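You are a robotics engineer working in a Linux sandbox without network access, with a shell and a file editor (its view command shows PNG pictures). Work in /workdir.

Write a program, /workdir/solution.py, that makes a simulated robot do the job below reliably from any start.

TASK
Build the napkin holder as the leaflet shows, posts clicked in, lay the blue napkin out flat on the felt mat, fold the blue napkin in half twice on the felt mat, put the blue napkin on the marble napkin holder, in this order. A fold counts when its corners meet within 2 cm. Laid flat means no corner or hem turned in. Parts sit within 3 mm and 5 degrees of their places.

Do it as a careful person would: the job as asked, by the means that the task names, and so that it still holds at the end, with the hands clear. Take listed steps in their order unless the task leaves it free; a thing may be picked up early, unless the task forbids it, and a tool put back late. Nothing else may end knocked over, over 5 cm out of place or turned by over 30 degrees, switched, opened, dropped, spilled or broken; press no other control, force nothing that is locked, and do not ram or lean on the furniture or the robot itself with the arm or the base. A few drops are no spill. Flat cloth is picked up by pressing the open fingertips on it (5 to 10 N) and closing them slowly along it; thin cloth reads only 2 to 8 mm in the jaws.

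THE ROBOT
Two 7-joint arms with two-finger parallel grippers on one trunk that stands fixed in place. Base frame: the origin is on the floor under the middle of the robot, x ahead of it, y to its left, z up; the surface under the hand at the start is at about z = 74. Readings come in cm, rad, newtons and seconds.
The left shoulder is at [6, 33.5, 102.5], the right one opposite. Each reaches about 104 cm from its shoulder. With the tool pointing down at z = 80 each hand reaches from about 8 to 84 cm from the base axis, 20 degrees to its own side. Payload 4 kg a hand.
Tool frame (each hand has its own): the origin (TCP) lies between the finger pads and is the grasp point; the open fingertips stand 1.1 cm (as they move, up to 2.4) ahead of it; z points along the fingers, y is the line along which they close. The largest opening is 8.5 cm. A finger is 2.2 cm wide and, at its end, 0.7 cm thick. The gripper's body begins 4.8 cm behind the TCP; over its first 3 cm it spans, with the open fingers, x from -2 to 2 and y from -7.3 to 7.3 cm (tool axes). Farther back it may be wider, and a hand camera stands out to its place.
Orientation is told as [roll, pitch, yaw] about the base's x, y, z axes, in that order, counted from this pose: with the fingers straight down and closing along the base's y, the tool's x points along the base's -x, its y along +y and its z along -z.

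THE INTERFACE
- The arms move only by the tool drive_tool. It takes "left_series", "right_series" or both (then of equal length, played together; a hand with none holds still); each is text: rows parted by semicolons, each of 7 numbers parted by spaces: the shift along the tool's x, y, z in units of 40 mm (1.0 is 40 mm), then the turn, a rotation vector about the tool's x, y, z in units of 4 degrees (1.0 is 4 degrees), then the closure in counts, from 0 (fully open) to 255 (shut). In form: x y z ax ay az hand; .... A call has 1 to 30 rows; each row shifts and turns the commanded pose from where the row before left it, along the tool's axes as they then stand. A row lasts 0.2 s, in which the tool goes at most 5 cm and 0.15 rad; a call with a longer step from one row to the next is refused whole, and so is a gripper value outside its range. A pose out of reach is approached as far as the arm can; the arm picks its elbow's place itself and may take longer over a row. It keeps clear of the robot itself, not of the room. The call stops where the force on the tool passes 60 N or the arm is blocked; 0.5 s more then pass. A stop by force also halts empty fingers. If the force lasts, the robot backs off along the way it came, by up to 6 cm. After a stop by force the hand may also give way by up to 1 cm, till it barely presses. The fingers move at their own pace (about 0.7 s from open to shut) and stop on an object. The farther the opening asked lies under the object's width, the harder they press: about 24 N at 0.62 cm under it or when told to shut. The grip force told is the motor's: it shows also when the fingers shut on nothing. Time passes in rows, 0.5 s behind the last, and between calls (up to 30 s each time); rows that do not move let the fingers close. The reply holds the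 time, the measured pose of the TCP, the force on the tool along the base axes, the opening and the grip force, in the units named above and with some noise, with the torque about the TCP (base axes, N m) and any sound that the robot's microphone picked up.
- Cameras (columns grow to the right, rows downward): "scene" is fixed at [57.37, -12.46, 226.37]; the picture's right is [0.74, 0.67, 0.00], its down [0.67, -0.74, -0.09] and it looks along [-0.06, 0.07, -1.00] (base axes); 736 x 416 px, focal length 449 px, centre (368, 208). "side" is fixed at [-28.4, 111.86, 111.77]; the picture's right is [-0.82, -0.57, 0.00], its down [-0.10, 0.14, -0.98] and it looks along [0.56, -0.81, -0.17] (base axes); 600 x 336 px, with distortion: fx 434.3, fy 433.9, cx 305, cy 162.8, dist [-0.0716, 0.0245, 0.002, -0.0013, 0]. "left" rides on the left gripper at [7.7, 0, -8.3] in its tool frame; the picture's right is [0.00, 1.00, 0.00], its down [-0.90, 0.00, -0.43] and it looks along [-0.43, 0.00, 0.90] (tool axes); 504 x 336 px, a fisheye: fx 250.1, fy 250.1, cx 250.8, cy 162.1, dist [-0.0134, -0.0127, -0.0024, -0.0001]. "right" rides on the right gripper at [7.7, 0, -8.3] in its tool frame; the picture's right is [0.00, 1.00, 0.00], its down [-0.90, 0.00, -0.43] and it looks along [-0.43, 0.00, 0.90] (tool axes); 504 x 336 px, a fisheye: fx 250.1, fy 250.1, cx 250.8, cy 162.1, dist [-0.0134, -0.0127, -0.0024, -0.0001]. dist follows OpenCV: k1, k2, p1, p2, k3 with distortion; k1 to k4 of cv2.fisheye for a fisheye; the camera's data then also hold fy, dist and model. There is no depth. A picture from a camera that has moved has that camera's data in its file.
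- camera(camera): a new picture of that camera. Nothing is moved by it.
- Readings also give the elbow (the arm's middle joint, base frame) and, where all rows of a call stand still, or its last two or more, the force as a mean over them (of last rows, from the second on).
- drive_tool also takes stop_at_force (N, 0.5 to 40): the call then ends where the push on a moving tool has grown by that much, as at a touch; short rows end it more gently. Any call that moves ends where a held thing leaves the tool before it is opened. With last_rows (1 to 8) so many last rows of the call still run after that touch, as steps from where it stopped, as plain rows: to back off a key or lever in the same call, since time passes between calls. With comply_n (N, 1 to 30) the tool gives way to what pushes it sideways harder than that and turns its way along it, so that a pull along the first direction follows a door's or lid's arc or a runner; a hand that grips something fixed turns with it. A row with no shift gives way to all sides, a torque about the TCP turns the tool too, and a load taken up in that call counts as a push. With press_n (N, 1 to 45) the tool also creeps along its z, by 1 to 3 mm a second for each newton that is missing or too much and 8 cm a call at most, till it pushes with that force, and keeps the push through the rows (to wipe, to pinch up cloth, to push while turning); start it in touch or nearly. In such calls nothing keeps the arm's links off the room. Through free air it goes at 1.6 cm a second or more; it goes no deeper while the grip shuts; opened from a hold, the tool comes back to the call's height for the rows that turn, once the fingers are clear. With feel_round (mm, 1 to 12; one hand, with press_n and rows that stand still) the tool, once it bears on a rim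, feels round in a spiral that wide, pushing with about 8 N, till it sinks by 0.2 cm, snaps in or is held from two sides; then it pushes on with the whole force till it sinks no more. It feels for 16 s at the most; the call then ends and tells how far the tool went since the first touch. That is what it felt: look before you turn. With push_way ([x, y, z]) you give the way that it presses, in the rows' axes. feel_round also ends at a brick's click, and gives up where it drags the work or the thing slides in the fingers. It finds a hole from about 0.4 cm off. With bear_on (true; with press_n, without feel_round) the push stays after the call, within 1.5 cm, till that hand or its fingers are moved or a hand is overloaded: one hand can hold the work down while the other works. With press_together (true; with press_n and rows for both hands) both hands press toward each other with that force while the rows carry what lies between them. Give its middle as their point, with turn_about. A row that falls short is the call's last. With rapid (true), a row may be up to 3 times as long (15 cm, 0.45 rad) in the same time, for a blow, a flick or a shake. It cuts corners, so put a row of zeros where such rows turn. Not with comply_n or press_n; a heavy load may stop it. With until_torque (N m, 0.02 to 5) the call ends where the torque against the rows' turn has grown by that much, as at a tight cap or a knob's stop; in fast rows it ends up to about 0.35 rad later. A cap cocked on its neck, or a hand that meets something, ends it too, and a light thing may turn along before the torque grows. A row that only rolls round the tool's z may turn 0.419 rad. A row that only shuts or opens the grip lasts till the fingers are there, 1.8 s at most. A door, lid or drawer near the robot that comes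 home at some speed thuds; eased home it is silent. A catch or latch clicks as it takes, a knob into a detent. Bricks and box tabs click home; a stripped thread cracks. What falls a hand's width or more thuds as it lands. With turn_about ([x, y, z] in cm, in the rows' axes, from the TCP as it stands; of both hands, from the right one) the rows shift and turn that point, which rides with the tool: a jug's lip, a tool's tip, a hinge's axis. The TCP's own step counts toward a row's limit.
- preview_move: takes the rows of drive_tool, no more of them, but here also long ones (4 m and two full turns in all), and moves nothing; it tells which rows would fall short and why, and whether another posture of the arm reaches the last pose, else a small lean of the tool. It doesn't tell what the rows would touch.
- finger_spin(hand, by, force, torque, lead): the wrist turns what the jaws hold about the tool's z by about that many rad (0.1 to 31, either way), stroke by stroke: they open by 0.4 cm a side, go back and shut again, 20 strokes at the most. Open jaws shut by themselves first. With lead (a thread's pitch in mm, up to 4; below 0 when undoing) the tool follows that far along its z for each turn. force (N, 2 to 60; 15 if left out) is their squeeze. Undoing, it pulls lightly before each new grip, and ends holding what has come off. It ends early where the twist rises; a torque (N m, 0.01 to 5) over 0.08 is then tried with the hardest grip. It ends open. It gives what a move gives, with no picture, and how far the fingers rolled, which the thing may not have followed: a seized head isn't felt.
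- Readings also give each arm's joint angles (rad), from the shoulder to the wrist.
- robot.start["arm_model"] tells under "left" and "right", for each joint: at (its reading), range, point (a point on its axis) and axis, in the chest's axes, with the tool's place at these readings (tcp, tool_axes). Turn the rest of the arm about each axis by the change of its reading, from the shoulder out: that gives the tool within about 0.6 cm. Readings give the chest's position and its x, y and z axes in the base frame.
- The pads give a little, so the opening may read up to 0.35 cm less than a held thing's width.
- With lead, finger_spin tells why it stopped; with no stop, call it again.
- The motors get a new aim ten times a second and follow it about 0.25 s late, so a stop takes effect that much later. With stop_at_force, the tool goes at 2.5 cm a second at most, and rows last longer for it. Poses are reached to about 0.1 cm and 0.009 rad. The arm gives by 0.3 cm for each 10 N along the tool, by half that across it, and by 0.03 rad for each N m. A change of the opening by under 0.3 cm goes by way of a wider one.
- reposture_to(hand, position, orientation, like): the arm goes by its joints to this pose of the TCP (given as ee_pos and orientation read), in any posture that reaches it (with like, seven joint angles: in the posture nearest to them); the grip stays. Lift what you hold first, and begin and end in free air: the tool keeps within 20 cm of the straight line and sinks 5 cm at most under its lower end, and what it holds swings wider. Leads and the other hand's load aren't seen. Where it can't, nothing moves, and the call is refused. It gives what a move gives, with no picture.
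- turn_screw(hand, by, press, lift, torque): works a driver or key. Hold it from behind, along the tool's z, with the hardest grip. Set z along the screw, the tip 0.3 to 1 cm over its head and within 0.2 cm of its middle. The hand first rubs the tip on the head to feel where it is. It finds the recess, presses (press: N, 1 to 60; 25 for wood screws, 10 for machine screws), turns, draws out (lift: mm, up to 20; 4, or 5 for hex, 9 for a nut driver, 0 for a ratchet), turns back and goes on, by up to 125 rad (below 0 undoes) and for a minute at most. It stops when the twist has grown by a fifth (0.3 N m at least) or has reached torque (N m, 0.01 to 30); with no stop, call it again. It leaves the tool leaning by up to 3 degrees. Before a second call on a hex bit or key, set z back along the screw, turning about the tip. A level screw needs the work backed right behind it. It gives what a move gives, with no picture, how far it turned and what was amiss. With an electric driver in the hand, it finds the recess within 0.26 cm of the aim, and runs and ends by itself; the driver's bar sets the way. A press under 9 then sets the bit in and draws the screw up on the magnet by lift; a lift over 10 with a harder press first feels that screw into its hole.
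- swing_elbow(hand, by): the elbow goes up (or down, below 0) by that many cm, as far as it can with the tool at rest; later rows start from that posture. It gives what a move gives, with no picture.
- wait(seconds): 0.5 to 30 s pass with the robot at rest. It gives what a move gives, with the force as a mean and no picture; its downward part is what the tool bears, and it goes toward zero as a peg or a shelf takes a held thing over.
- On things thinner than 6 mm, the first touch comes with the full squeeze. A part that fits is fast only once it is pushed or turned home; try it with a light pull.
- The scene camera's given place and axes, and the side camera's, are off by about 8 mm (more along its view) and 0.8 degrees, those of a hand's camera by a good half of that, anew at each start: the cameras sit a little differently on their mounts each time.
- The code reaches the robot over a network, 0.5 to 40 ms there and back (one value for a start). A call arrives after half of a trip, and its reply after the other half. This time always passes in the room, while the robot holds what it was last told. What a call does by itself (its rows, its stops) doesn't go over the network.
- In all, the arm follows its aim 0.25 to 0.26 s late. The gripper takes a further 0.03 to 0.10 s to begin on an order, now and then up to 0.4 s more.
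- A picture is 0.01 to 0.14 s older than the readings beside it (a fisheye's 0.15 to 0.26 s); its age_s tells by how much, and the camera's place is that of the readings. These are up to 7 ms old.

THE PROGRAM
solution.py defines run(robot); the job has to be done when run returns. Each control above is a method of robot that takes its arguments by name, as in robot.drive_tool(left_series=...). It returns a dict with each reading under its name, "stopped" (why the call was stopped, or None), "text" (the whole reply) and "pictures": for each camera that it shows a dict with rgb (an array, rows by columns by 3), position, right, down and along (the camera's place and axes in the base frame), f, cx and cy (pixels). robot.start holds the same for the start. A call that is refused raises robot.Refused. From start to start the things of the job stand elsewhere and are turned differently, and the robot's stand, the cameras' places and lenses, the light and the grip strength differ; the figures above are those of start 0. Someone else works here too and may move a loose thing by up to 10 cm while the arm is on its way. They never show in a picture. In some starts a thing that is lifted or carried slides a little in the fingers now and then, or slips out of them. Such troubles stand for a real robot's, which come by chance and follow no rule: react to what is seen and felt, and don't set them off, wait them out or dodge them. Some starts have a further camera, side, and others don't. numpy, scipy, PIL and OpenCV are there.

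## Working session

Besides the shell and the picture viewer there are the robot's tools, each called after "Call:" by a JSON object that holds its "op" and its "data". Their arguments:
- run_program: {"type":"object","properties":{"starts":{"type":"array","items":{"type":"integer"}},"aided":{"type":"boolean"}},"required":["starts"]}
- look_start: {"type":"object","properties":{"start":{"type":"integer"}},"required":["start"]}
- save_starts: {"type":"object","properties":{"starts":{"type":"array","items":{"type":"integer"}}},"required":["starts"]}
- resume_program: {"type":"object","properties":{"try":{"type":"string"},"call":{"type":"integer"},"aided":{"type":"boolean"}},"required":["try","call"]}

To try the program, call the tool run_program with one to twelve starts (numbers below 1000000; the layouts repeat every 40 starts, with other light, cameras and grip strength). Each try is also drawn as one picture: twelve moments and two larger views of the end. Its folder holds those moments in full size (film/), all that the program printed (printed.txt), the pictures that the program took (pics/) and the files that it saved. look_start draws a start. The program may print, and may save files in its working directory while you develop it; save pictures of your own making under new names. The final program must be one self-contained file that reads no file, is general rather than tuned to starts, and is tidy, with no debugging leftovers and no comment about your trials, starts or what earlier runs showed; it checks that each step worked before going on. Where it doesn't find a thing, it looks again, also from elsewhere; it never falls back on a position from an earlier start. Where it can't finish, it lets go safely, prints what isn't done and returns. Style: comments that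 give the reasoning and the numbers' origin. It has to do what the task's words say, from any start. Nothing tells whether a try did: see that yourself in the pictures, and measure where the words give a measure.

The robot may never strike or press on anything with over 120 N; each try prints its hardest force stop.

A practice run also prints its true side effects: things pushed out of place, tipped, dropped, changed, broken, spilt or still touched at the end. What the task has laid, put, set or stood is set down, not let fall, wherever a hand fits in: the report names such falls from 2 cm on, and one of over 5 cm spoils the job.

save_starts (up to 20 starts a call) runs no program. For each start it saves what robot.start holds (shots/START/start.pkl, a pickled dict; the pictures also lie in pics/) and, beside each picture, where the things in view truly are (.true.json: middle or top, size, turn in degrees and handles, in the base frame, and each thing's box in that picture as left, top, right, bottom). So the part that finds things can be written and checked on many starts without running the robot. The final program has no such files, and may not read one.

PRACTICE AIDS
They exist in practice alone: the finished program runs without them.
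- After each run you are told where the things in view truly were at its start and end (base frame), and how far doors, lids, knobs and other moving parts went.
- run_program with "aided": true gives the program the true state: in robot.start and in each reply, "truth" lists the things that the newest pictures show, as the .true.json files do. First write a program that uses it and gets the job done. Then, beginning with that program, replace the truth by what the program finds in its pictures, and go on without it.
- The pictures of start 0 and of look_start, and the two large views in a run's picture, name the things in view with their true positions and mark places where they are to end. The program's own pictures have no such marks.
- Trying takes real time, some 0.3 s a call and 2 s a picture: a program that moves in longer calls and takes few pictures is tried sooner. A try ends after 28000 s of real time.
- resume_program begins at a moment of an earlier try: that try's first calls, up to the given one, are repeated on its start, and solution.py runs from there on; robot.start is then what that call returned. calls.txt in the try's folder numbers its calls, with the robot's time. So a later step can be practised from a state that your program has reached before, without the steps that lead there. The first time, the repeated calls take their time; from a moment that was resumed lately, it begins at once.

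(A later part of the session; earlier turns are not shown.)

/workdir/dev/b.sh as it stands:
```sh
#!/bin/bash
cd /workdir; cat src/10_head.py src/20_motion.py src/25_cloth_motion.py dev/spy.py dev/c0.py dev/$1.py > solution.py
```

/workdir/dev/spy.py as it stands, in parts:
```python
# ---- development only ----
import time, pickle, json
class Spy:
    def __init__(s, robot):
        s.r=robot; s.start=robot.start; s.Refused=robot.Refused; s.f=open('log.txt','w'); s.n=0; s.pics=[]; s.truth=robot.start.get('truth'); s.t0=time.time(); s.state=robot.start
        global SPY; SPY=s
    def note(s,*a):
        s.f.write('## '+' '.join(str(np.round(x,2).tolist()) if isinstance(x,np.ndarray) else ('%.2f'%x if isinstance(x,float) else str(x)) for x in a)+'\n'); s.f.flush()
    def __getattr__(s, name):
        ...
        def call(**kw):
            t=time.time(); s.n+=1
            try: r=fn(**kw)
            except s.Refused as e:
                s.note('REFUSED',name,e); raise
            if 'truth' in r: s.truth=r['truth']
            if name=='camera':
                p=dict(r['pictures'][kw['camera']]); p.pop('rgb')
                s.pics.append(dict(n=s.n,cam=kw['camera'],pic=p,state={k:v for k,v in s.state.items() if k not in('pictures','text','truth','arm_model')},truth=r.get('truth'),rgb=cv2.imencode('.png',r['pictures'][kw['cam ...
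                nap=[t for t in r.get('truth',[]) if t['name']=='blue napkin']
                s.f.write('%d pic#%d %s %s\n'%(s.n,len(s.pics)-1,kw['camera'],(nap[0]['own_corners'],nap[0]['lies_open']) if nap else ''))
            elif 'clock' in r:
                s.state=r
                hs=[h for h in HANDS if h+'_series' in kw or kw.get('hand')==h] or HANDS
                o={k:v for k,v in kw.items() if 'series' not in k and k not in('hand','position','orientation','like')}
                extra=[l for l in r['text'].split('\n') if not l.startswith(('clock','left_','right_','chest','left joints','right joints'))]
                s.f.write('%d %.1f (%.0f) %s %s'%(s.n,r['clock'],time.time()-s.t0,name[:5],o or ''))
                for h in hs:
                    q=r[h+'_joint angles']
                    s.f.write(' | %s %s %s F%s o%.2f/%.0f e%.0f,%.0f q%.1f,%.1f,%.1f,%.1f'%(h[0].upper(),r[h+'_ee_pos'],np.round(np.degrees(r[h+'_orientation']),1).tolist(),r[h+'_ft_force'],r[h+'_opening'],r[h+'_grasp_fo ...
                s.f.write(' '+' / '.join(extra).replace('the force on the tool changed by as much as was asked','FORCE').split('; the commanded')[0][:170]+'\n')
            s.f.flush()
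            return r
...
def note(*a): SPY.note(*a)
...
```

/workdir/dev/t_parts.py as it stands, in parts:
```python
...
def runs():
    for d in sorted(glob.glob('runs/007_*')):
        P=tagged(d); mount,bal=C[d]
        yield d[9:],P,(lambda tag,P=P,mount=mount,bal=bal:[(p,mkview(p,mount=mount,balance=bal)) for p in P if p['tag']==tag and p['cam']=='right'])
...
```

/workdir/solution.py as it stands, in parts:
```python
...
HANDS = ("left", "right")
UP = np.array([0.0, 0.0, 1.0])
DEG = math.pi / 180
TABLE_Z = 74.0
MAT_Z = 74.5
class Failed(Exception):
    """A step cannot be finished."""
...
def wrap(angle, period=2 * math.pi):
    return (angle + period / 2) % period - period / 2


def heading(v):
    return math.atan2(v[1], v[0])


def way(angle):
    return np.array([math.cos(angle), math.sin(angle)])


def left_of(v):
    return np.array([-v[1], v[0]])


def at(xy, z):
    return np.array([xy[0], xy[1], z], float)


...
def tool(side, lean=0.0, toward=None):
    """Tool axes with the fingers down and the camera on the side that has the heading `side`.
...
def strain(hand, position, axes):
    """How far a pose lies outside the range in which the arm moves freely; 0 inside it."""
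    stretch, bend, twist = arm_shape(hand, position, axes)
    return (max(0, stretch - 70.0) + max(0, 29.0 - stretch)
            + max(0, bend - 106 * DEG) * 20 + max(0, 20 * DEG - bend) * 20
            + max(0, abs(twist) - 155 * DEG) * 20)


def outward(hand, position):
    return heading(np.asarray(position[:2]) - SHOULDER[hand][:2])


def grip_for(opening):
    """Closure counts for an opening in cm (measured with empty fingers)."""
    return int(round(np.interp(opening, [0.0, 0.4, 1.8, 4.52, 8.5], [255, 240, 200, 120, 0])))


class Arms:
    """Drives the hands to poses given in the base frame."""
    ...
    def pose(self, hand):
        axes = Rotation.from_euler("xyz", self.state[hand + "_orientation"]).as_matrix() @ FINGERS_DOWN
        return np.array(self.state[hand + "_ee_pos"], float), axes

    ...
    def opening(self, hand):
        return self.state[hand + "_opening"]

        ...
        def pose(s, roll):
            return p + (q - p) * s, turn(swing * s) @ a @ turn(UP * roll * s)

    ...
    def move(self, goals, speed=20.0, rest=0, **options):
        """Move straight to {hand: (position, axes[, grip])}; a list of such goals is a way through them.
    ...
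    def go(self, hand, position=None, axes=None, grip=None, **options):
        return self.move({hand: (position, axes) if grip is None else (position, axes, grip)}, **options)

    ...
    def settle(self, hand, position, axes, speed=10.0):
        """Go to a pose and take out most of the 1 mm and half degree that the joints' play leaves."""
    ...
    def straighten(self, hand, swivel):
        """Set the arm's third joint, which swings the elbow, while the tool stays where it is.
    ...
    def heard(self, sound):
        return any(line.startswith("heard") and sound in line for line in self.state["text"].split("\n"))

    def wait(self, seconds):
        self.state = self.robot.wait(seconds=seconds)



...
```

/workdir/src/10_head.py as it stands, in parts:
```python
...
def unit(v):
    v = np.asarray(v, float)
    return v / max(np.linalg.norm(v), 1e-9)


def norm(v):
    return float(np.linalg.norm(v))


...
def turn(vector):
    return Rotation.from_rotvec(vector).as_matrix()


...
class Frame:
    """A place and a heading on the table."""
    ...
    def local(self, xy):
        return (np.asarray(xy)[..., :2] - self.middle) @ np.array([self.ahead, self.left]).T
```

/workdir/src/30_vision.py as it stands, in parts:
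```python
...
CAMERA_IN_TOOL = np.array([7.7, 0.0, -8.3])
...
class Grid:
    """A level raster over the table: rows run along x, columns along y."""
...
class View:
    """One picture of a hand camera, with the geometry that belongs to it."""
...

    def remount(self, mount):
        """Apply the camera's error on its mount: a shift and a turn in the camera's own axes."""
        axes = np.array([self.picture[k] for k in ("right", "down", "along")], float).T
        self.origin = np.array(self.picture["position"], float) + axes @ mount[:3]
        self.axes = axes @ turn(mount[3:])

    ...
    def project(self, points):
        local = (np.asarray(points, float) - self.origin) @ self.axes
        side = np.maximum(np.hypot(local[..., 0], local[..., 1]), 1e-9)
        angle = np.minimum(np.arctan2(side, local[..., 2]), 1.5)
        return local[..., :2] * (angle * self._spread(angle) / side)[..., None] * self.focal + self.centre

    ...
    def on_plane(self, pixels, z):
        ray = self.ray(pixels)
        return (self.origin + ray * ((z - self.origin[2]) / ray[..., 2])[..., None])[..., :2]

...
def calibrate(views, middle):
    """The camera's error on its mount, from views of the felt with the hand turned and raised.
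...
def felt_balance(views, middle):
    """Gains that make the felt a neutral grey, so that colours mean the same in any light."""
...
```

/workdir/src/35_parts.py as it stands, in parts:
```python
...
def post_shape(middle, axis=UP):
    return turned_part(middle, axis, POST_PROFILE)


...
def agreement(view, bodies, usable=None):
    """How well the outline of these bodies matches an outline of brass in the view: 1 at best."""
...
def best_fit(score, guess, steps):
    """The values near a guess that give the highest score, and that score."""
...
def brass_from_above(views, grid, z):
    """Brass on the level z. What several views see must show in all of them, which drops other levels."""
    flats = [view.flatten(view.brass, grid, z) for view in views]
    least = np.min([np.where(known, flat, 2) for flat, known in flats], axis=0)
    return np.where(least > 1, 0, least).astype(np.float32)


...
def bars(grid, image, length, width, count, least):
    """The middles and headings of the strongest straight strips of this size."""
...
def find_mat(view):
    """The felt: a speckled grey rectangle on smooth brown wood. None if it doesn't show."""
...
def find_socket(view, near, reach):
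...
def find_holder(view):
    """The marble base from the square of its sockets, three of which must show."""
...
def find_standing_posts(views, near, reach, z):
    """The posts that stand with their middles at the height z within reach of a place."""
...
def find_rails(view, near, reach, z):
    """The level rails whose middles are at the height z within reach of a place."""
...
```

```bash
cd /workdir; sed -i 's/mount,bal=C\[d\]$/mount,bal=np.zeros(6),C[d][1]/' dev/t_parts.py; python dev/t_parts.py
```

```text
start0 mat ([0.1, -0.0], -0.7) H ([-0.1, -0.0], -0.0) H ([-0.3, -0.2], 0.0) H ([-0.8, -0.0], -1.0) posts [0.43, 0.48, 0.44] rails [0.33, 0.35] 1.8s
start1 mat ([-0.4, 0.6], -0.3) H ([0.0, -0.5], -0.0) H None H ([-0.1, 0.3], -0.0) posts [0.37, 0.3, 0.46, 0.48] rails [0.58, 0.31] 1.7s
start11 mat ([0.3, -0.6], 0.4) H ([0.1, -1.1], 1.0) H ([-0.1, 0.1], 0.0) H ([-0.2, -0.1], 0.0) posts [0.27, 0.15, 0.19] rails [0.19, 0.19] 2.1s
start13 mat ([-0.2, -0.2], -0.6) H ([-0.1, -0.3], -0.0) H None H ([-0.1, 0.0], -0.0) posts [0.28, 0.3, 0.18] rails [0.21, 0.25] 2.0s
start17 mat ([-0.3, 0.5], 0.4) H ([0.2, 0.9], 0.0) H None H ([-0.8, 0.1], 0.0) posts [8.77, 0.46, 0.43, 0.53, 0.61, 6.5] rails [0.29, 0.14] 2.1s
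start19 mat ([-0.4, 1.0], 0.3) H ([0.2, 1.4], 0.0) H ([-0.8, -0.0], 0.0) H ([-0.9, 0.0], 0.0) posts [0.8, 0.9, 0.8] rails [0.79, 0.87] 1.9s
start20 mat ([-0.1, 0.8], -0.1) H ([0.3, 1.3], -0.0) H None H ([-1.0, 0.2], -0.0) posts [9.46, 0.76, 0.84, 0.88, 0.87, 7.05] rails [1.28, 1.1] 1.6s
start23 mat ([-0.0, 0.3], -0.2) H ([-0.0, 0.6], -0.0) H None H ([-0.8, 0.3], -1.0) posts [0.58, 0.5, 0.45, 0.45] rails [0.6, 0.41] 1.6s
start3 mat ([0.2, 0.3], -0.5) H ([-0.3, 0.4], -0.0) H ([-0.4, -0.1], -0.0) H ([-0.5, -0.0], -1.0) posts [0.46, 0.53, 0.43] rails [0.29, 0.3] 1.6s
start5 mat ([-0.4, -1.4], -1.0) H ([-0.8, 0.5], 0.0) H ([0.2, -1.4], -0.0) H ([0.4, -1.1], -0.0) posts [] rails [0.58, 0.75] 1.6s
start6 mat ([0.8, 0.6], -0.2) H ([0.3, -1.4], -0.0) H ([0.2, 0.2], -0.0) H ([-0.1, 0.4], -0.0) posts [0.5] rails [0.31, 0.36] 1.5s
start7 mat ([-1.6, 0.2], -0.0) H ([0.7, 0.3], 0.0) H None H ([-0.5, 0.5], -0.0) posts [0.4, 0.36, 0.35] rails [0.56, 0.56] 1.7s
```

```bash
cd /workdir; cat >> src/35_parts.py <<'EOF'

def find_lying_posts(views, near, reach, z):
    """Posts that lie on the level z, each as a frame that is headed from its foot to its head."""
    grid, posts = Grid(near, reach + 5, 0.15), []
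    for bar in bars(grid, brass_from_above(views, grid, z + 0.7), 7.0, 1.2, 4, 0.3):
        def score(v):
            return np.mean([agreement(view, post_shape(at(v, z + 0.7), at(way(v[2]), 0))) for view in views])

        (x, y, yaw), value = max((best_fit(score, (*bar.middle, bar.yaw + half), (0.25, 0.25, 0.05))
                                  for half in (0, math.pi)), key=lambda fit: fit[1])
        if value > 0.5 and norm((x, y) - near) < reach:
            posts.append((value, Frame((x, y), yaw)))
    return posts


def find_in_hand(view, shape, middle, axis, slides):
    """A held part's middle and axis in the tool's axes, from where they were when it was gripped.

    The pads keep it in their plane, but in that plane it may have slid or swung. None if it is gone.
    """
    position, axes = view.pose
    everywhere = np.ones_like(view.clear)
    across = np.cross((0.0, 1.0, 0.0), axis)

    def place(v):
        return middle + axis * v[0] + across * v[1] + (0, v[2], 0), turn((0, v[3], 0)) @ axis

    def score(v):
        new_middle, new_axis = place(v)
        doubt = 0.02 * math.hypot(v[1] / 0.4, v[2] / 0.15, v[3] / (3 * DEG))
        return agreement(view, shape(position + axes @ new_middle, axes @ new_axis), everywhere) - doubt

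    guesses = sorted(((slide, shift, 0, 0) for slide in slides for shift in (-0.4, 0, 0.4)), key=score)[-2:]
    values, value = max((best_fit(score, guess, (0.2, 0.15, 0.05, 0.03)) for guess in guesses), key=lambda fit: fit[1])
    return place(values) if value > 0.4 else None

EOF
cat > dev/t3.py <<'EOF'
import sys; sys.path.insert(0,'/workdir')
from dev.t_parts import *
for d,P,G in runs():
    out=[]; t0=time.time()
    for p,v in G('sock_near'):
        pos,ax=v.pose; t=min(T(p,'brass post'),key=lambda t:norm(t['centre']-pos))
        f=find_in_hand(v,post_shape,ax.T@(0,0,-0.45),ax.T@UP,np.arange(-4.4,1,0.4))
        if f is None: out.append(None); continue
        e=pos+ax@f[0]-t['centre']; c=unit(at(ax[:2,0],0))
        s=find_socket(v,pos[:2],3)
        out.append((r([e@c,e@ax[:,1],e[2]]),round(math.degrees((ax@f[1])@c),1),s is not None))
    print(d,out,'%.1f'%(time.time()-t0)); out=[]
    for p,v in G('rail_lifted'):
        pos,ax=v.pose; t=min(T(p,'brass rail'),key=lambda t:norm(t['centre']-pos))
        f=find_in_hand(v,rail_shape,np.array([-3.2,0,2.15]),np.array([1.,0,0]),np.arange(-2.4,2.5,0.4))
        out.append(f and (r(f[0]-ax.T@(t['centre']-pos)),round(math.degrees(f[1][2]),1)))
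    print('     ',out)
EOF
python dev/t3.py; grep -h -B1 "## pulled" runs/007_*/log.txt | grep drive | sed -E 's/.*\| R (\[[^]]*\]) \[[^]]*\] (F\[[^]]*\]).*q[-0-9.,]+/\1 \2/; s/head pan, tilt: \[[^]]*\]//' | cut -c1-110
```

```text
start0 [None, None, None, None] 0.5
      [([-1.78, -0.33, -0.45], 3.5), ([-0.74, -0.32, -0.0], 5.4)]
start1 [None, None, None, None] 0.5
      [([-1.43, 0.47, 0.57], 0.1), ([-1.82, 0.4, 0.81], 1.0)]
start11 [None, None, ([0.2, 0.13, 0.45], 0.9, True), ([-0.38, 0.13, 0.03], 2.1, True)] 0.6
      [([-1.77, 0.3, 0.29], 4.1), ([-2.05, 0.27, 0.48], 1.2)]
start13 [None, ([-0.22, 0.0, -0.39], -0.3, True), ([0.06, 0.17, -0.24], -0.3, True), ([-0.25, 0.19, -0.45], -1.2, True)] 0.7
      [([-0.02, -0.05, 0.11], 0.3), ([-0.09, 0.02, 0.24], 0.2)]
start17 [([-0.4, -0.23, -0.66], 0.8, True), None, None, ([-0.23, -0.28, -0.64], -0.7, True)] 0.5
      [([-0.14, -0.14, 0.7], 0.1), ([-0.02, -0.27, 0.36], 7.0)]
start19 [None, None, ([-0.82, -0.44, -1.14], 1.0, True), None] 0.5
      [([-0.1, -0.64, 0.72], -0.2), ([-1.33, -0.57, 1.23], 1.7)]
start20 [None, None, ([-0.42, -0.45, -0.97], -0.3, True), ([-0.66, -0.59, -1.15], -1.7, True)] 0.9
      [([0.08, -0.74, 0.83], 0.7), ([0.08, -0.64, 1.54], -3.1)]
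start23 [None, None, ([-0.33, -0.36, -0.33], -0.1, True), None] 0.5
      [([-0.3, -0.18, 0.24], 0.4), ([-0.26, -0.08, 0.27], -0.3)]
start3 [None, None, None, None] 0.4
      [([-0.23, -0.25, 0.18], 0.1), ([-0.17, -0.23, 0.36], 0.6)]
start5 [None, None, None, None] 0.4
      [([-1.07, 0.1, 1.06], 1.7), ([-1.09, 0.15, 0.79], 3.1)]
start6 [([0.38, 0.05, 0.18], -1.9, True), ([0.43, 0.02, 0.24], -0.9, True), ([0.47, -0.01, 0.14], -2.0, True), ([0.45, -0.03, 0.09], -2.7, True)] 0.7
      [([-1.74, 0.17, 0.45], 0.5), ([-1.02, 0.3, 0.55], 2.2)]
start7 [([0.03, 0.03, -0.38], -0.6, True), ([-0.01, 0.01, -0.36], -0.8, True), ([0.04, 0.15, -0.29], -0.3, True), ([0.03, 0.14, -0.43], -0.9, True)] 0.6
      [([0.19, -0.07, 0.09], 0.6), ([0.19, -0.09, 0.17], -0.0)]
[36.79, -23.31, 80.13] F[-0.5, 0.5, -0.6] stopped in row 3 (right hand): FORCE
[60.31, -46.73, 81.14] F[-0.4, 1.0, -0.7] 
[46.88, -28.21, 80.03] F[2.9, 1.3, -0.2] stopped in row 2 (right hand): FORCE
[70.21, -51.72, 79.87] F[-0.8, 1.7, -0.8] stopped in row 3 (right hand): FORCE
[31.56, -28.09, 81.65] F[0.3, -0.5, -0.5] 
[55.2, -51.63, 84.84] F[-0.7, 3.3, -0.1] stopped in row 4 (right hand): FORCE
[41.82, -38.26, 79.87] F[0.2, -2.8, 0.3]  / stopped in row 3 (right hand): FORCE
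[65.38, -61.69, 80.65] F[-0.3, -0.2, -0.7] 
[46.76, -38.34, 79.93] F[0.3, -0.3, 0.1] stopped in row 3 (right hand): FORCE
[70.11, -61.55, 79.79] F[1.1, 0.9, -0.3] stopped in row 2 (right hand): FORCE
[41.77, -33.3, 79.88] F[0.4, -3.0, 0.5] stopped in row 2 (right hand): FORCE
[65.25, -56.76, 79.86] F[-0.1, 3.4, -0.3] stopped in row 3 (right hand): FORCE
[46.77, -38.35, 79.96] F[2.7, -1.1, -0.7] stopped in row 3 (right hand): FORCE
[70.23, -61.77, 80.02] F[-1.3, 1.4, -0.5] stopped in row 4 (right hand): FORCE
[36.8, -38.3, 81.05] F[-0.1, 0.8, -0.2] 
[60.36, -61.92, 81.27] F[0.4, 0.3, -1.0] 
[31.72, -23.12, 81.31] F[-0.6, -0.6, -0.2] 
[55.23, -46.73, 79.88] F[0.6, 0.4, 0.3] stopped in row 3 (right hand): FORCE
[41.8, -28.27, 79.81] F[0.9, 2.0, -0.3] stopped in row 3 (right hand): FORCE
[65.31, -51.81, 80.8] F[0.0, 0.5, -0.6] 
[31.85, -33.23, 80.03] F[0.2, -0.1, -1.3] stopped in row 3 (right hand): FORCE
[55.35, -56.7, 81.16] F[0.0, -0.2, -0.4] 
[41.76, -38.38, 80.02] F[-0.8, -2.4, 0.1] stopped in row 3 (right hand): FORCE
[65.23, -61.75, 79.83] F[-1.2, 0.1, -0.9] stopped in row 4 (right hand): FORCE
```

```bash
cd /workdir; cat > src/40_work.py <<'EOF'

# ---------------------------------------------------------------------------------------------
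# Looking
# ---------------------------------------------------------------------------------------------

SIDE = {"left": 1, "right": -1}
PARKED = {"left": np.array([38.0, 44.0, 106.0]), "right": np.array([40.0, -34.0, 106.0])}
SIGHT = unit([-0.27, 0.0, 0.96])  # in the tool's axes: the middle of what the fingers leave free


class Bench:
    """The arms and their cameras, and what is known of the table."""

    def __init__(self, robot):
        self.robot, self.arms = robot, Arms(robot)
        self.mount = {hand: np.zeros(6) for hand in HANDS}
        self.balance = {hand: np.ones(3) for hand in HANDS}
        self.mat = self.holder = None

    def look(self, hand):
        """A picture with the arm at rest; it is up to 0.26 s old and the arm as much behind its aim."""
        self.arms.wait(0.5)
        note('LOOK', sys._getframe(1).f_code.co_name.replace('look_at', sys._getframe(2).f_code.co_name), self.robot.n + 1)  # DEV
        picture = self.robot.camera(camera=hand)["pictures"][hand]
        return View(picture, self.arms.pose(hand), self.arms.opening(hand), self.mount[hand], self.balance[hand])

    def look_at(self, hand, point, z, side, lean=0.0, grip=0):
        """Look at a point with the TCP at the height z, leaning more where the arm's range asks for it."""
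        poses = []
        for extra in (0, 10, -10, 20, -20, 30):
            axes = tool(side, lean + extra * DEG)
            camera, sight = axes @ CAMERA_IN_TOOL, axes @ SIGHT
            poses.append((at(point - camera - sight * (point[2] - z - camera[2]) / sight[2], z), axes))
        self.arms.go(hand, *min(poses, key=lambda pose: strain(hand, *pose)), grip)
        return self.look(hand)

    def rise(self, hand, z):
        position = self.arms.aim[hand][0]
        if position[2] < z - 0.1:
            self.arms.go(hand, at(position, z), speed=15)

    def park(self, hand):
        self.rise(hand, 92)
        self.arms.go(hand, PARKED[hand], tool(0, 20 * DEG), 0)

    def get_ready(self):
        """Bring both arms into the elbow-up posture that the moves are planned for."""
        arms = self.arms
        homes = {"left": np.array([45.0, 24.0, 106.0]), "right": np.array([45.0, -14.0, 106.0])}
        arms.move({hand: (home, turn(UP * (outward(hand, home) - outward(hand, arms.position(hand))))
                          @ arms.pose(hand)[1], 0) for hand, home in homes.items()})
        arms.move({hand: (home, tool(0, 20 * DEG)) for hand, home in homes.items()})
        arms.straighten("right", 0.25)  # keeps that elbow off the wall
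        arms.straighten("left", 0.0)
        self.park("left")

    def survey(self):
        """Find the mat, true the right camera on it, and find the mat again and the marble base."""
        for x, y, z in ((54, -5, 114), (60, -15, 112), (48, 5, 112), (54, -5, 100)):
            view = self.look_at("right", at((x, y), MAT_Z), z, 0, 10 * DEG)
            self.mat = find_mat(view.rebalanced(felt_balance([view], (x, y))))
            if self.mat:
                break
        else:
            raise Failed("the felt mat was not found")
        self.true_camera("right")
        self.mat = find_mat(self.look_at("right", at(self.mat.middle, MAT_Z), 112, self.mat.yaw, 10 * DEG)) or self.mat
        note('MAT', self.mat.middle, self.mat.yaw / DEG, truth('felt mat', 'top'))  # DEV
        self.find_base()

    def true_camera(self, hand):
        for shift in ((0, 0), (-5, 4), (-5, -4)):
            middle = at(self.mat.place(*shift), MAT_Z)
            views = [self.look_at(hand, middle, z, -SIDE[hand] * side * DEG, lean * DEG)
                     for side, z, lean in ((-60, 96, 0), (0, 86, 20), (70, 86, 0), (140, 92, 10))]
            self.balance[hand] = felt_balance(views, middle)
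            self.mount[hand], misfit = calibrate([view.rebalanced(self.balance[hand]) for view in views], middle)
            note('CAL', hand, self.mount[hand][:3], self.mount[hand][3:] / DEG, misfit * 100)  # DEV
            self.robot.keep[hand] = (self.mount[hand], self.balance[hand])  # DEV
            if misfit < 0.04:
                return

    def find_base(self):
        """Look for the marble base where it was last seen, then beside the mat."""
        places = [self.holder.middle] if self.holder else []
        places += [self.mat.place(0, -33), self.mat.place(-8, -40), self.mat.place(6, -25), self.mat.place(0, 0)]
        self.rise("right", 92)
        for place in places:
            holder = find_holder(self.look_at("right", at(place, MARBLE_Z), 104, 0, 10 * DEG))
            if holder:
                self.holder = holder
                note('HOLDER', holder.middle, holder.yaw / DEG, truth('marble napkin holder', 'top'))  # DEV
                return
        raise Failed("the marble base was not found")

    def floor(self, xy):
        """The height of what a thing at this place lies on."""
        if np.all(np.abs(self.holder.local(xy)) < MARBLE_HALF):
            return MARBLE_Z
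        return MAT_Z if np.all(np.abs(self.mat.local(xy)) < MAT_HALF) else TABLE_Z

EOF
cat > src/50_holder.py <<'EOF'

# ---------------------------------------------------------------------------------------------
# Building the holder, with the right hand
# ---------------------------------------------------------------------------------------------

# Each socket (ahead, left) with the side for the camera there. In this order, and with the posts
# taken from the left, the camera never passes over a seated post; the wall and the leaflet stay clear.
SOCKETS = (((-1, -1), 60 * DEG), ((-1, 1), 60 * DEG), ((1, 1), 125 * DEG), ((1, -1), 125 * DEG))
POST_LEAN = -15 * DEG  # lets the camera see the post's foot past the fingertips
RAIL_GRIP_OFF = 3.2  # so far from its middle, the far eye is in the camera's view
HAND = "right"


class Builder:
    def __init__(self, bench):
        self.bench, self.arms = bench, bench.arms

    def build(self):
        for corner, side in SOCKETS:
            for _ in range(5):
                if self.set_post(np.array(corner), side):
                    break
            else:
                raise Failed("a post is not clicked in")
        for side in (-1, 1):
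            for _ in range(5):
                if self.set_rail(side):
                    break
            else:
                raise Failed("a rail is not on its posts")

    def holds(self, least):
        return least < self.arms.opening(HAND) < least + 1.1

    def touch_down(self, position, axes, floor):
        """Sink with open fingers till they touch, and back off a little; False if they land too high."""
        arms = self.arms
        ahead = -2.45 * axes[2, 2] + 1.1 * abs(axes[2, 0])  # from the TCP down to the fingers' lowest corner
        arms.settle(HAND, at(position, floor + ahead + 2.0), axes)
        arms.shift(HAND, -UP * 2.6, speed=2.5, stop_at_force=3)
        height = arms.position(HAND)[2] - ahead - floor
        arms.shift(HAND, UP * 0.12)
        return height < 0.5

    # Posts

    def take_standing_post(self):
        """Take the leftmost post out of the block. Returns how it lies in the hand."""
        bench, arms, holder = self.bench, self.arms, self.bench.holder
        axes = tool(holder.yaw + 125 * DEG, POST_LEAN)
        block = at(holder.place(19, 0), 81)
        bench.rise(HAND, 90)
        views = [bench.look_at(HAND, block + at(holder.left * y, 0), 97, holder.yaw + side * DEG)
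                 for y, side in ((-2, 60), (2, 110))]
        posts = [xy for xy in find_standing_posts(views, block[:2], 22, POST_IN_BLOCK_Z)
                 if np.abs(holder.local(xy)).max() > MARBLE_HALF + 1]
        note('POSTS', np.array(posts), truth('brass post'))  # DEV
        for xy in sorted(posts, key=lambda xy: -holder.local(xy)[1]):
            arms.go(HAND, at(xy, 90), axes, grip_for(3.0))
            arms.go(HAND, at(xy, 85.5))
            close = find_standing_posts([bench.look(HAND)], xy, 2.0, POST_IN_BLOCK_Z)
            note('CLOSE', np.array(close), truth('brass post', near=xy))  # DEV
            if not close:
                bench.rise(HAND, 90)
                continue
            arms.settle(HAND, at(close[0], 85), axes)
            if arms.shift(HAND, -UP * 6.2, speed=8):
                position = arms.position(HAND)
                arms.go(HAND, grip=255, rest=1)
                if self.holds(0.9):
                    arms.shift(HAND, UP * 3.0, speed=5)
                    middle = axes.T @ (at(close[0], POST_IN_BLOCK_Z) - position)
                    arms.go(HAND, at(holder.place(SOCKET_OFF, np.clip(holder.local(xy)[1], -5, 5)), 81.8), speed=15)
                    return middle * (1, 0, 1), axes.T @ UP
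            arms.go(HAND, grip=grip_for(3.0), rest=1)
            bench.rise(HAND, 90)
            break
        return None

    def set_post(self, corner, side):
        """Fetch a post and click it into the socket at this corner."""
        bench, arms = self.bench, self.arms
        lean, held = POST_LEAN, self.take_standing_post()
        if held is None:
            return False
        for _ in range(3):
            holder = bench.holder
            axes = tool(holder.yaw + side, lean)
            socket = holder.place(*corner * SOCKET_OFF)
            # The look is taken low over the marble, where a post that slips comes to no harm.
            foot = held[0] - held[1] * POST_HALF
            arms.go(HAND, at(holder.place(*corner * (SOCKET_OFF - 2.5)), SOCKET_Z + 1.6) - axes @ foot, axes, speed=15)
            view = bench.look(HAND)
            held = self.holds(0.9) and find_in_hand(view, post_shape, *held, np.arange(-4.4, 1.3, 0.4))
            note('HELD', held and (arms.position(HAND) + arms.pose(HAND)[1] @ held[0]), truth('brass post', near=arms.position(HAND)))  # DEV
            if not held:
                break
            found = find_socket(view, socket, 2.5)
            note('SOCKET', found, socket)  # DEV
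            if found is None:
                bench.find_base()
                continue
            axes = turn(np.cross(axes @ held[1], UP)) @ axes
            clicked = self.insert(found, axes, held[0] - held[1] * POST_HALF)
            note('INSERT', clicked, truth('brass post', near=found))  # DEV
            if clicked:
                arms.go(HAND, grip=grip_for(3.0), rest=1)
                bench.rise(HAND, 90)
                return True
            arms.shift(HAND, UP * 2.8, speed=5)
        arms.go(HAND, grip=grip_for(3.0), rest=1)
        bench.rise(HAND, 90)
        return False

    def insert(self, socket, axes, foot):
        """Push the held post's foot into the socket. True if it then withstands a light pull."""
        arms = self.arms
        down = [float(v) for v in axes.T @ -UP]

        def depth():
            return SOCKET_Z - (arms.position(HAND) + axes @ foot)[2]

        arms.go(HAND, at(socket, SOCKET_Z + 1.6) - axes @ foot, axes, speed=10)
        arms.settle(HAND, at(socket, SOCKET_Z + 0.8) - axes @ foot, axes)
        arms.shift(HAND, -UP * 2.6, speed=2, stop_at_force=6)
        snapped = arms.heard("snap")
        note('depth', depth(), snapped)  # DEV
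        if not snapped and depth() < 0.55:  # the pin is 1.05 cm long: it stands on the rim
            arms.go(HAND, rest=2, press_n=12, feel_round=4, push_way=down)
            snapped = arms.heard("snap")
            note('felt', depth(), snapped)  # DEV
        if not snapped and self.holds(0.9):
            arms.shift(HAND, -UP * 1.2, speed=1.5, stop_at_force=15)
            note('pushed', depth(), arms.heard("snap"))  # DEV
        arms.go(HAND, arms.position(HAND) + UP * 0.05)
        return self.holds(0.9) and not arms.shift(HAND, UP * 0.7, speed=0.7, stop_at_force=3) and self.holds(0.9)

    # Rails

    def seated_post(self, corner):
        """Where the head of the post at this corner stands, seen from close by."""
        bench = self.bench
        for z in (90, 94):
            xy = bench.holder.place(*np.array(corner) * SOCKET_OFF)
            found = find_standing_posts([bench.look_at(HAND, at(xy, 82), z, bench.holder.yaw)], xy, 2.0, POST_SEATED_Z)
            note('HEAD', np.array(found), truth('brass post', near=xy))  # DEV
            if found:
                return found[0]
            bench.find_base()
        raise Failed("a post is missing from its socket")

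    def take_rail(self):
        """Pick up a loose rail. Returns how it lies in the hand, and the hand's lean."""
        bench, arms = self.bench, self.arms
        rails = []
        for frame, ahead, left in ((bench.mat, 0, -3), (bench.holder, 0, 5), (bench.mat, 8, 8), (bench.mat, -8, -10)):
            place = frame.place(ahead, left)
            view = bench.look_at(HAND, at(place, MAT_Z), 108, frame.yaw, 10 * DEG)
            rails = [rail for rail in find_rails(view, place, 32, bench.floor(place) + 0.5)
                     if not self.is_seated(view, rail)]
            if rails:
                break
        note('RAILS', np.array([r.middle for r in rails]), truth('brass rail'))  # DEV
        for rail in sorted(rails, key=lambda rail: norm(rail.middle - bench.holder.middle)):
            floor = bench.floor(rail.middle)
            side, lean = min(((wrap(rail.yaw, math.pi) + half, lean * DEG) for lean in (0, 10, 20, 30)
                              for half in (0, math.pi)),
                             key=lambda o: strain(HAND, at(rail.middle + way(o[0]) * RAIL_GRIP_OFF, 78), tool(*o)))
            arms.go(HAND, at(rail.middle + way(side) * (RAIL_GRIP_OFF - 14 * math.sin(lean)), 89), tool(side, lean),
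                    grip_for(3.0))
            close = find_rails(bench.look(HAND), rail.middle, 3.0, floor + 0.5)
            note('CLOSE', np.array([r.middle for r in close]), truth('brass rail', near=rail.middle))  # DEV
            if not close:
                continue
            side += wrap(close[0].yaw - side, math.pi)
            axes = tool(side, lean)
            if self.touch_down(at(close[0].middle + way(side) * RAIL_GRIP_OFF, 0) - 2 * axes[:, 2], axes, floor):
                middle = axes.T @ (at(close[0].middle, floor + 0.5) - arms.position(HAND))
                arms.go(HAND, grip=255, rest=1)
                if self.holds(0.5):
                    return (middle * (1, 0, 1), axes.T @ at(way(side), 0)), lean
            arms.go(HAND, grip=grip_for(3.0), rest=1)
            bench.rise(HAND, 90)
            break
        return None, 0.0

    def is_seated(self, view, rail):
        """Whether what looks like a lying rail is one on the posts, seen against the table."""
        raised = view.on_plane(view.project(at(rail.middle, MAT_Z + 0.5)), RAIL_SEATED_Z)
        ahead, left = self.bench.holder.local(raised)
        return abs(ahead) < 5 and abs(abs(left) - SOCKET_OFF) < 1.2 and abs(wrap(rail.yaw - self.bench.holder.yaw, math.pi)) < 0.1

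    def set_rail(self, side):
        """Fetch a rail and lay its eyes over the pins of the two posts on this side."""
        bench, arms = self.bench, self.arms
        near, far = self.seated_post((-1, side)), self.seated_post((1, side))
        held, lean = self.take_rail()
        if held is None:
            return False
        along = unit(far - near)
        axes = tool(heading(along), lean)
        beside = (near + far) / 2 - left_of(along) * side * 3.5
        arms.go(HAND, at(arms.aim[HAND][0], 85) - UP * (axes @ held[0])[2], speed=12)
        for nudge in ((0, 0), (0.25, 0), (-0.25, 0)):
            arms.go(HAND, at(beside, 85) - axes @ held[0], axes, speed=15)
            view = bench.look(HAND)
            held = self.holds(0.5) and find_in_hand(view, rail_shape, *held, np.arange(-2.4, 2.5, 0.4))
            note('HELD', held and (arms.position(HAND) + arms.pose(HAND)[1] @ held[0]), held and held[1], truth('brass rail', near=arms.position(HAND)))  # DEV
            if not held:
                break
            again = find_standing_posts([view], far, 2.0, POST_SEATED_Z)
            note('FAR', np.array(again), far)  # DEV
            middle = (near + far) / 2 + along * nudge[0]
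            arms.go(HAND, at(middle, 85) - axes @ held[0], axes, speed=10)
            arms.settle(HAND, at(middle, RAIL_SEATED_Z + 2.1) - axes @ held[0], axes)
            arms.shift(HAND, -UP * 2.8, speed=2, stop_at_force=8)
            height = (arms.position(HAND) + axes @ held[0])[2] - RAIL_SEATED_Z
            note('ON', height, truth('brass rail', near=middle))  # DEV
            if height < 0.35 and self.holds(0.5):
                arms.go(HAND, grip=grip_for(3.0), rest=1)
                bench.rise(HAND, 92)
                return True
            arms.shift(HAND, UP * 2.5, speed=5)
        arms.go(HAND, grip=grip_for(3.0), rest=1)
        bench.rise(HAND, 92)
        return False

EOF
python - <<'EOF'
s=open('src/30_vision.py').read()
s=s.replace('''    def remount(self, mount):
        """Apply the camera's error on its mount: a shift and a turn in the camera's own axes."""
''','''    def rebalanced(self, balance):
        return View(self.picture, self.pose, self.opening, self.mount, balance)

    def remount(self, mount):
        """Apply the camera's error on its mount: a shift and a turn in the camera's own axes."""
        self.mount = mount
''')
open('src/30_vision.py','w').write(s)
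s=open('dev/spy.py').read()
s=s.replace("import time, pickle, json","import time, pickle, json, sys").replace("s.pics=[];","s.pics=[]; s.keep={};")
s=s.replace("truth=r.get('truth'),rgb=","truth=r.get('truth'),keep=dict(s.keep),rgb=")
s+='''
def truth(name,key='centre',near=None):
    T=[t[key] for t in (SPY.truth or []) if t['name']==name]
    if near is not None and T: T=min(T,key=lambda c:norm(np.array(c[:2])-near[:2]))
    return 'T%s'%T
'''
open('dev/spy.py','w').write(s)
EOF
cat > dev/B.sh <<'EOF'
#!/bin/bash
cd /workdir; cat src/[1-8]*.py dev/spy.py dev/$1.py > solution.py; python -c "import solution"
EOF
chmod +x dev/B.sh
cat > dev/m1.py <<'EOF'
def main(robot):
    b=Bench(robot); b.get_ready(); b.survey(); Builder(b).build()
    b.find_base(); note('DONE',truth('brass rail'),truth('brass post'))
EOF
dev/B.sh m1
```

```text
(no output)
```

Call:
{"op": "run_program", "data": {"starts": [1,6,19], "aided": true}}

```text
start 1: the program ran to its end; ended at 172 s after 148 calls; force stops 2, the hardest at 60 N; side effects: nh post1 on the floor; nh post2 on the floor; nh post3 on the floor; nh post3 was dropped, not set down; nh post4 was dropped, not set down; nh post1 was dropped, not set down; picture: runs/041_start1/film.png
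truly, at the start (base frame, cm): brass rail middle [63.0, -22.7, 75.0], turned -171.0 degrees; brass rail middle [56.7, -2.1, 75.0], turned -150.0 degrees; brass post middle [78.1, -34.2, 78.3], turned 89.0 degrees; brass post middle [78.0, -39.7, 78.3], turned 89.0 degrees; brass post middle [77.9, -45.2, 78.3], turned 89.0 degrees; brass post middle [77.9, -50.7, 78.3], turned 89.0 degrees; blue napkin middle [71.1, 32.0, 75.9], its own corners [[64.8, 30.7, 74.3], [72.5, 20.6, 74.2], [68.6, 38.1, 77.1], [67.8, 43.5, 74.1]], 19% lying open; felt mat top [62.8, -3.0, 74.5], turned -90.0 degrees; marble napkin holder top [58.5, -40.0, 75.5], turned -90.0 degrees; napkin holder middle [58.5, -40.0, 75.4], turned -90.0 degrees; post block middle [78.0, -42.4, 74.8], turned -1.0 degrees; napkin holder leaflet middle [92.9, -33.1, 87.3], turned -93.0 degrees
truly, at the end (base frame, cm): brass rail middle [63.0, -22.7, 75.0], turned -171.0 degrees; brass rail middle [56.7, -2.1, 75.0], turned -150.0 degrees; brass post middle [86.1, -14.7, 0.7], turned 130.0 degrees; brass post middle [7.6, -39.5, 0.7], turned 75.0 degrees; brass post middle [-19.7, -54.2, 0.7], turned 106.0 degrees; brass post middle [49.5, -49.0, 79.3], turned -11.0 degrees; blue napkin middle [71.1, 32.0, 75.9], its own corners [[64.8, 30.7, 74.3], [72.5, 20.6, 74.2], [68.6, 38.1, 77.1], [67.8, 43.5, 74.1]], 19% lying open; felt mat top [62.8, -3.0, 74.5], turned -90.0 degrees; marble napkin holder top [58.5, -40.0, 75.5], turned -90.0 degrees; napkin holder leaflet middle [92.9, -33.1, 87.3], turned -93.0 degrees; post block middle [78.0, -42.4, 74.8], turned -1.0 degrees; napkin holder middle [58.5, -40.0, 75.4], turned -90.0 degrees
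Traceback (most recent call last):
  File "solution.py", line 1091, in run
    try: main(s)
         ~~~~^^^
  File "solution.py", line 1101, in main
    b=Bench(robot); b.get_ready(); b.survey(); Builder(b).build()
                                               ~~~~~~~~~~~~~~~~^^
  File "solution.py", line 846, in build
    raise Failed("a post is not clicked in")
<run_path>.Failed: a post is not clicked in

start 6: the program ran to its end; ended at 184 s after 158 calls; force stops 0; side effects: nh post2 on the floor; nh post3 was dropped, not set down; nh post2 was dropped, not set down; nh post1 was dropped, not set down; nh post4 was dropped, not set down; picture: runs/041_start6/film.png
truly, at the start (base frame, cm): brass rail middle [43.4, -24.2, 75.0], turned -1.0 degrees; brass rail middle [42.9, -9.9, 75.0], turned -50.0 degrees; brass post middle [65.9, -36.2, 78.3], turned 89.0 degrees; brass post middle [65.8, -41.7, 78.3], turned 89.0 degrees; brass post middle [65.7, -47.2, 78.3], turned 89.0 degrees; brass post middle [65.6, -52.7, 78.3], turned 89.0 degrees; blue napkin middle [51.4, 28.9, 76.0], its own corners [[43.2, 29.2, 74.5], [53.3, 18.9, 74.1], [56.5, 37.4, 75.0], [44.7, 38.9, 74.1]], 20% lying open; felt mat top [47.8, -8.0, 74.5], turned -90.0 degrees; marble napkin holder top [43.5, -45.0, 75.5], turned -90.0 degrees; napkin holder middle [43.5, -45.0, 75.4], turned -90.0 degrees; post block middle [65.7, -44.4, 74.8], turned -1.0 degrees; napkin holder leaflet middle [79.1, -41.0, 87.3], turned -90.0 degrees
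truly, at the end (base frame, cm): brass rail middle [43.4, -24.2, 75.0], turned -1.0 degrees; brass rail middle [42.9, -9.9, 75.0], turned -50.0 degrees; brass post middle [26.5, -45.8, 74.7], turned 111.0 degrees; brass post middle [5.0, -40.7, 0.7], turned -39.0 degrees; brass post middle [28.4, -54.2, 75.5], turned 147.0 degrees; brass post middle [32.5, -51.0, 76.3], turned 81.0 degrees; blue napkin middle [51.4, 28.9, 76.0], its own corners [[43.2, 29.2, 74.5], [53.3, 18.9, 74.1], [56.5, 37.4, 75.0], [44.7, 38.9, 74.1]], 20% lying open; felt mat top [47.8, -8.0, 74.5], turned -90.0 degrees; marble napkin holder top [43.5, -45.0, 75.5], turned -90.0 degrees; napkin holder leaflet middle [79.1, -41.0, 87.3], turned -90.0 degrees; post block middle [65.3, -44.6, 74.8], turned -1.0 degrees; napkin holder middle [43.5, -45.0, 75.4], turned -90.0 degrees; brass band middle [46.0, 64.0, 74.6], turned -90.0 degrees; short barrel middle [57.0, 64.0, 75.4], turned -90.0 degrees; ring burr middle [45.0, 73.0, 74.7], turned -90.0 degrees
Traceback (most recent call last):
  File "solution.py", line 1091, in run
    try: main(s)
         ~~~~^^^
  File "solution.py", line 1101, in main
    b=Bench(robot); b.get_ready(); b.survey(); Builder(b).build()
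                                               ~~~~~~~~~~~~~~~~^^
  File "solution.py", line 846, in build
    raise Failed("a post is not clicked in")
<run_path>.Failed: a post is not clicked in

start 19: the program ran to its end; ended at 193 s after 168 calls; force stops 0; side effects: none; picture: runs/041_start19/film.png
truly, at the start (base frame, cm): brass rail middle [44.0, -11.6, 75.0], turned 77.0 degrees; brass rail middle [62.8, -15.8, 75.0], turned -149.0 degrees; brass post middle [75.3, -33.2, 78.3], turned 84.0 degrees; brass post middle [74.7, -38.7, 78.3], turned 84.0 degrees; brass post middle [74.1, -44.1, 78.3], turned 84.0 degrees; brass post middle [73.6, -49.6, 78.3], turned 84.0 degrees; blue napkin middle [58.8, 27.7, 76.3], its own corners [[51.3, 26.3, 74.1], [60.6, 15.6, 74.2], [58.7, 27.9, 82.4], [55.2, 40.3, 74.1]], 22% lying open; felt mat top [57.8, -8.0, 74.5], turned -90.0 degrees; marble napkin holder top [53.5, -45.0, 75.5], turned -90.0 degrees; napkin holder middle [53.5, -45.0, 75.4], turned -90.0 degrees; post block middle [74.4, -41.4, 74.8], turned -6.0 degrees; napkin holder leaflet middle [89.7, -39.0, 87.3], turned -91.0 degrees
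truly, at the end (base frame, cm): brass rail middle [44.0, -11.6, 75.0], turned 77.0 degrees; brass rail middle [62.8, -15.8, 75.0], turned -149.0 degrees; brass post middle [41.9, -56.7, 79.6], turned 18.0 degrees; brass post middle [41.8, -33.3, 79.5], turned 17.0 degrees; brass post middle [65.2, -33.3, 79.5], turned 82.0 degrees; brass post middle [62.7, -53.9, 79.3], turned 47.0 degrees; blue napkin middle [58.8, 27.7, 76.3], its own corners [[51.3, 26.3, 74.1], [60.6, 15.6, 74.2], [58.7, 27.9, 82.4], [55.2, 40.3, 74.1]], 22% lying open; felt mat top [57.8, -8.0, 74.5], turned -90.0 degrees; marble napkin holder top [53.5, -45.0, 75.5], turned -90.0 degrees; post block middle [74.5, -41.4, 74.8], turned -6.0 degrees; napkin holder leaflet middle [89.7, -39.0, 87.3], turned -91.0 degrees; napkin holder middle [53.5, -45.0, 75.4], turned -90.0 degrees; brass band middle [56.0, 64.0, 74.6], turned -90.0 degrees
Traceback (most recent call last):
  File "solution.py", line 1091, in run
    try: main(s)
         ~~~~^^^
  File "solution.py", line 1101, in main
    b=Bench(robot); b.get_ready(); b.survey(); Builder(b).build()
                                               ~~~~~~~~~~~~~~~~^^
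  File "solution.py", line 846, in build
    raise Failed("a post is not clicked in")
<run_path>.Failed: a post is not clicked in
```

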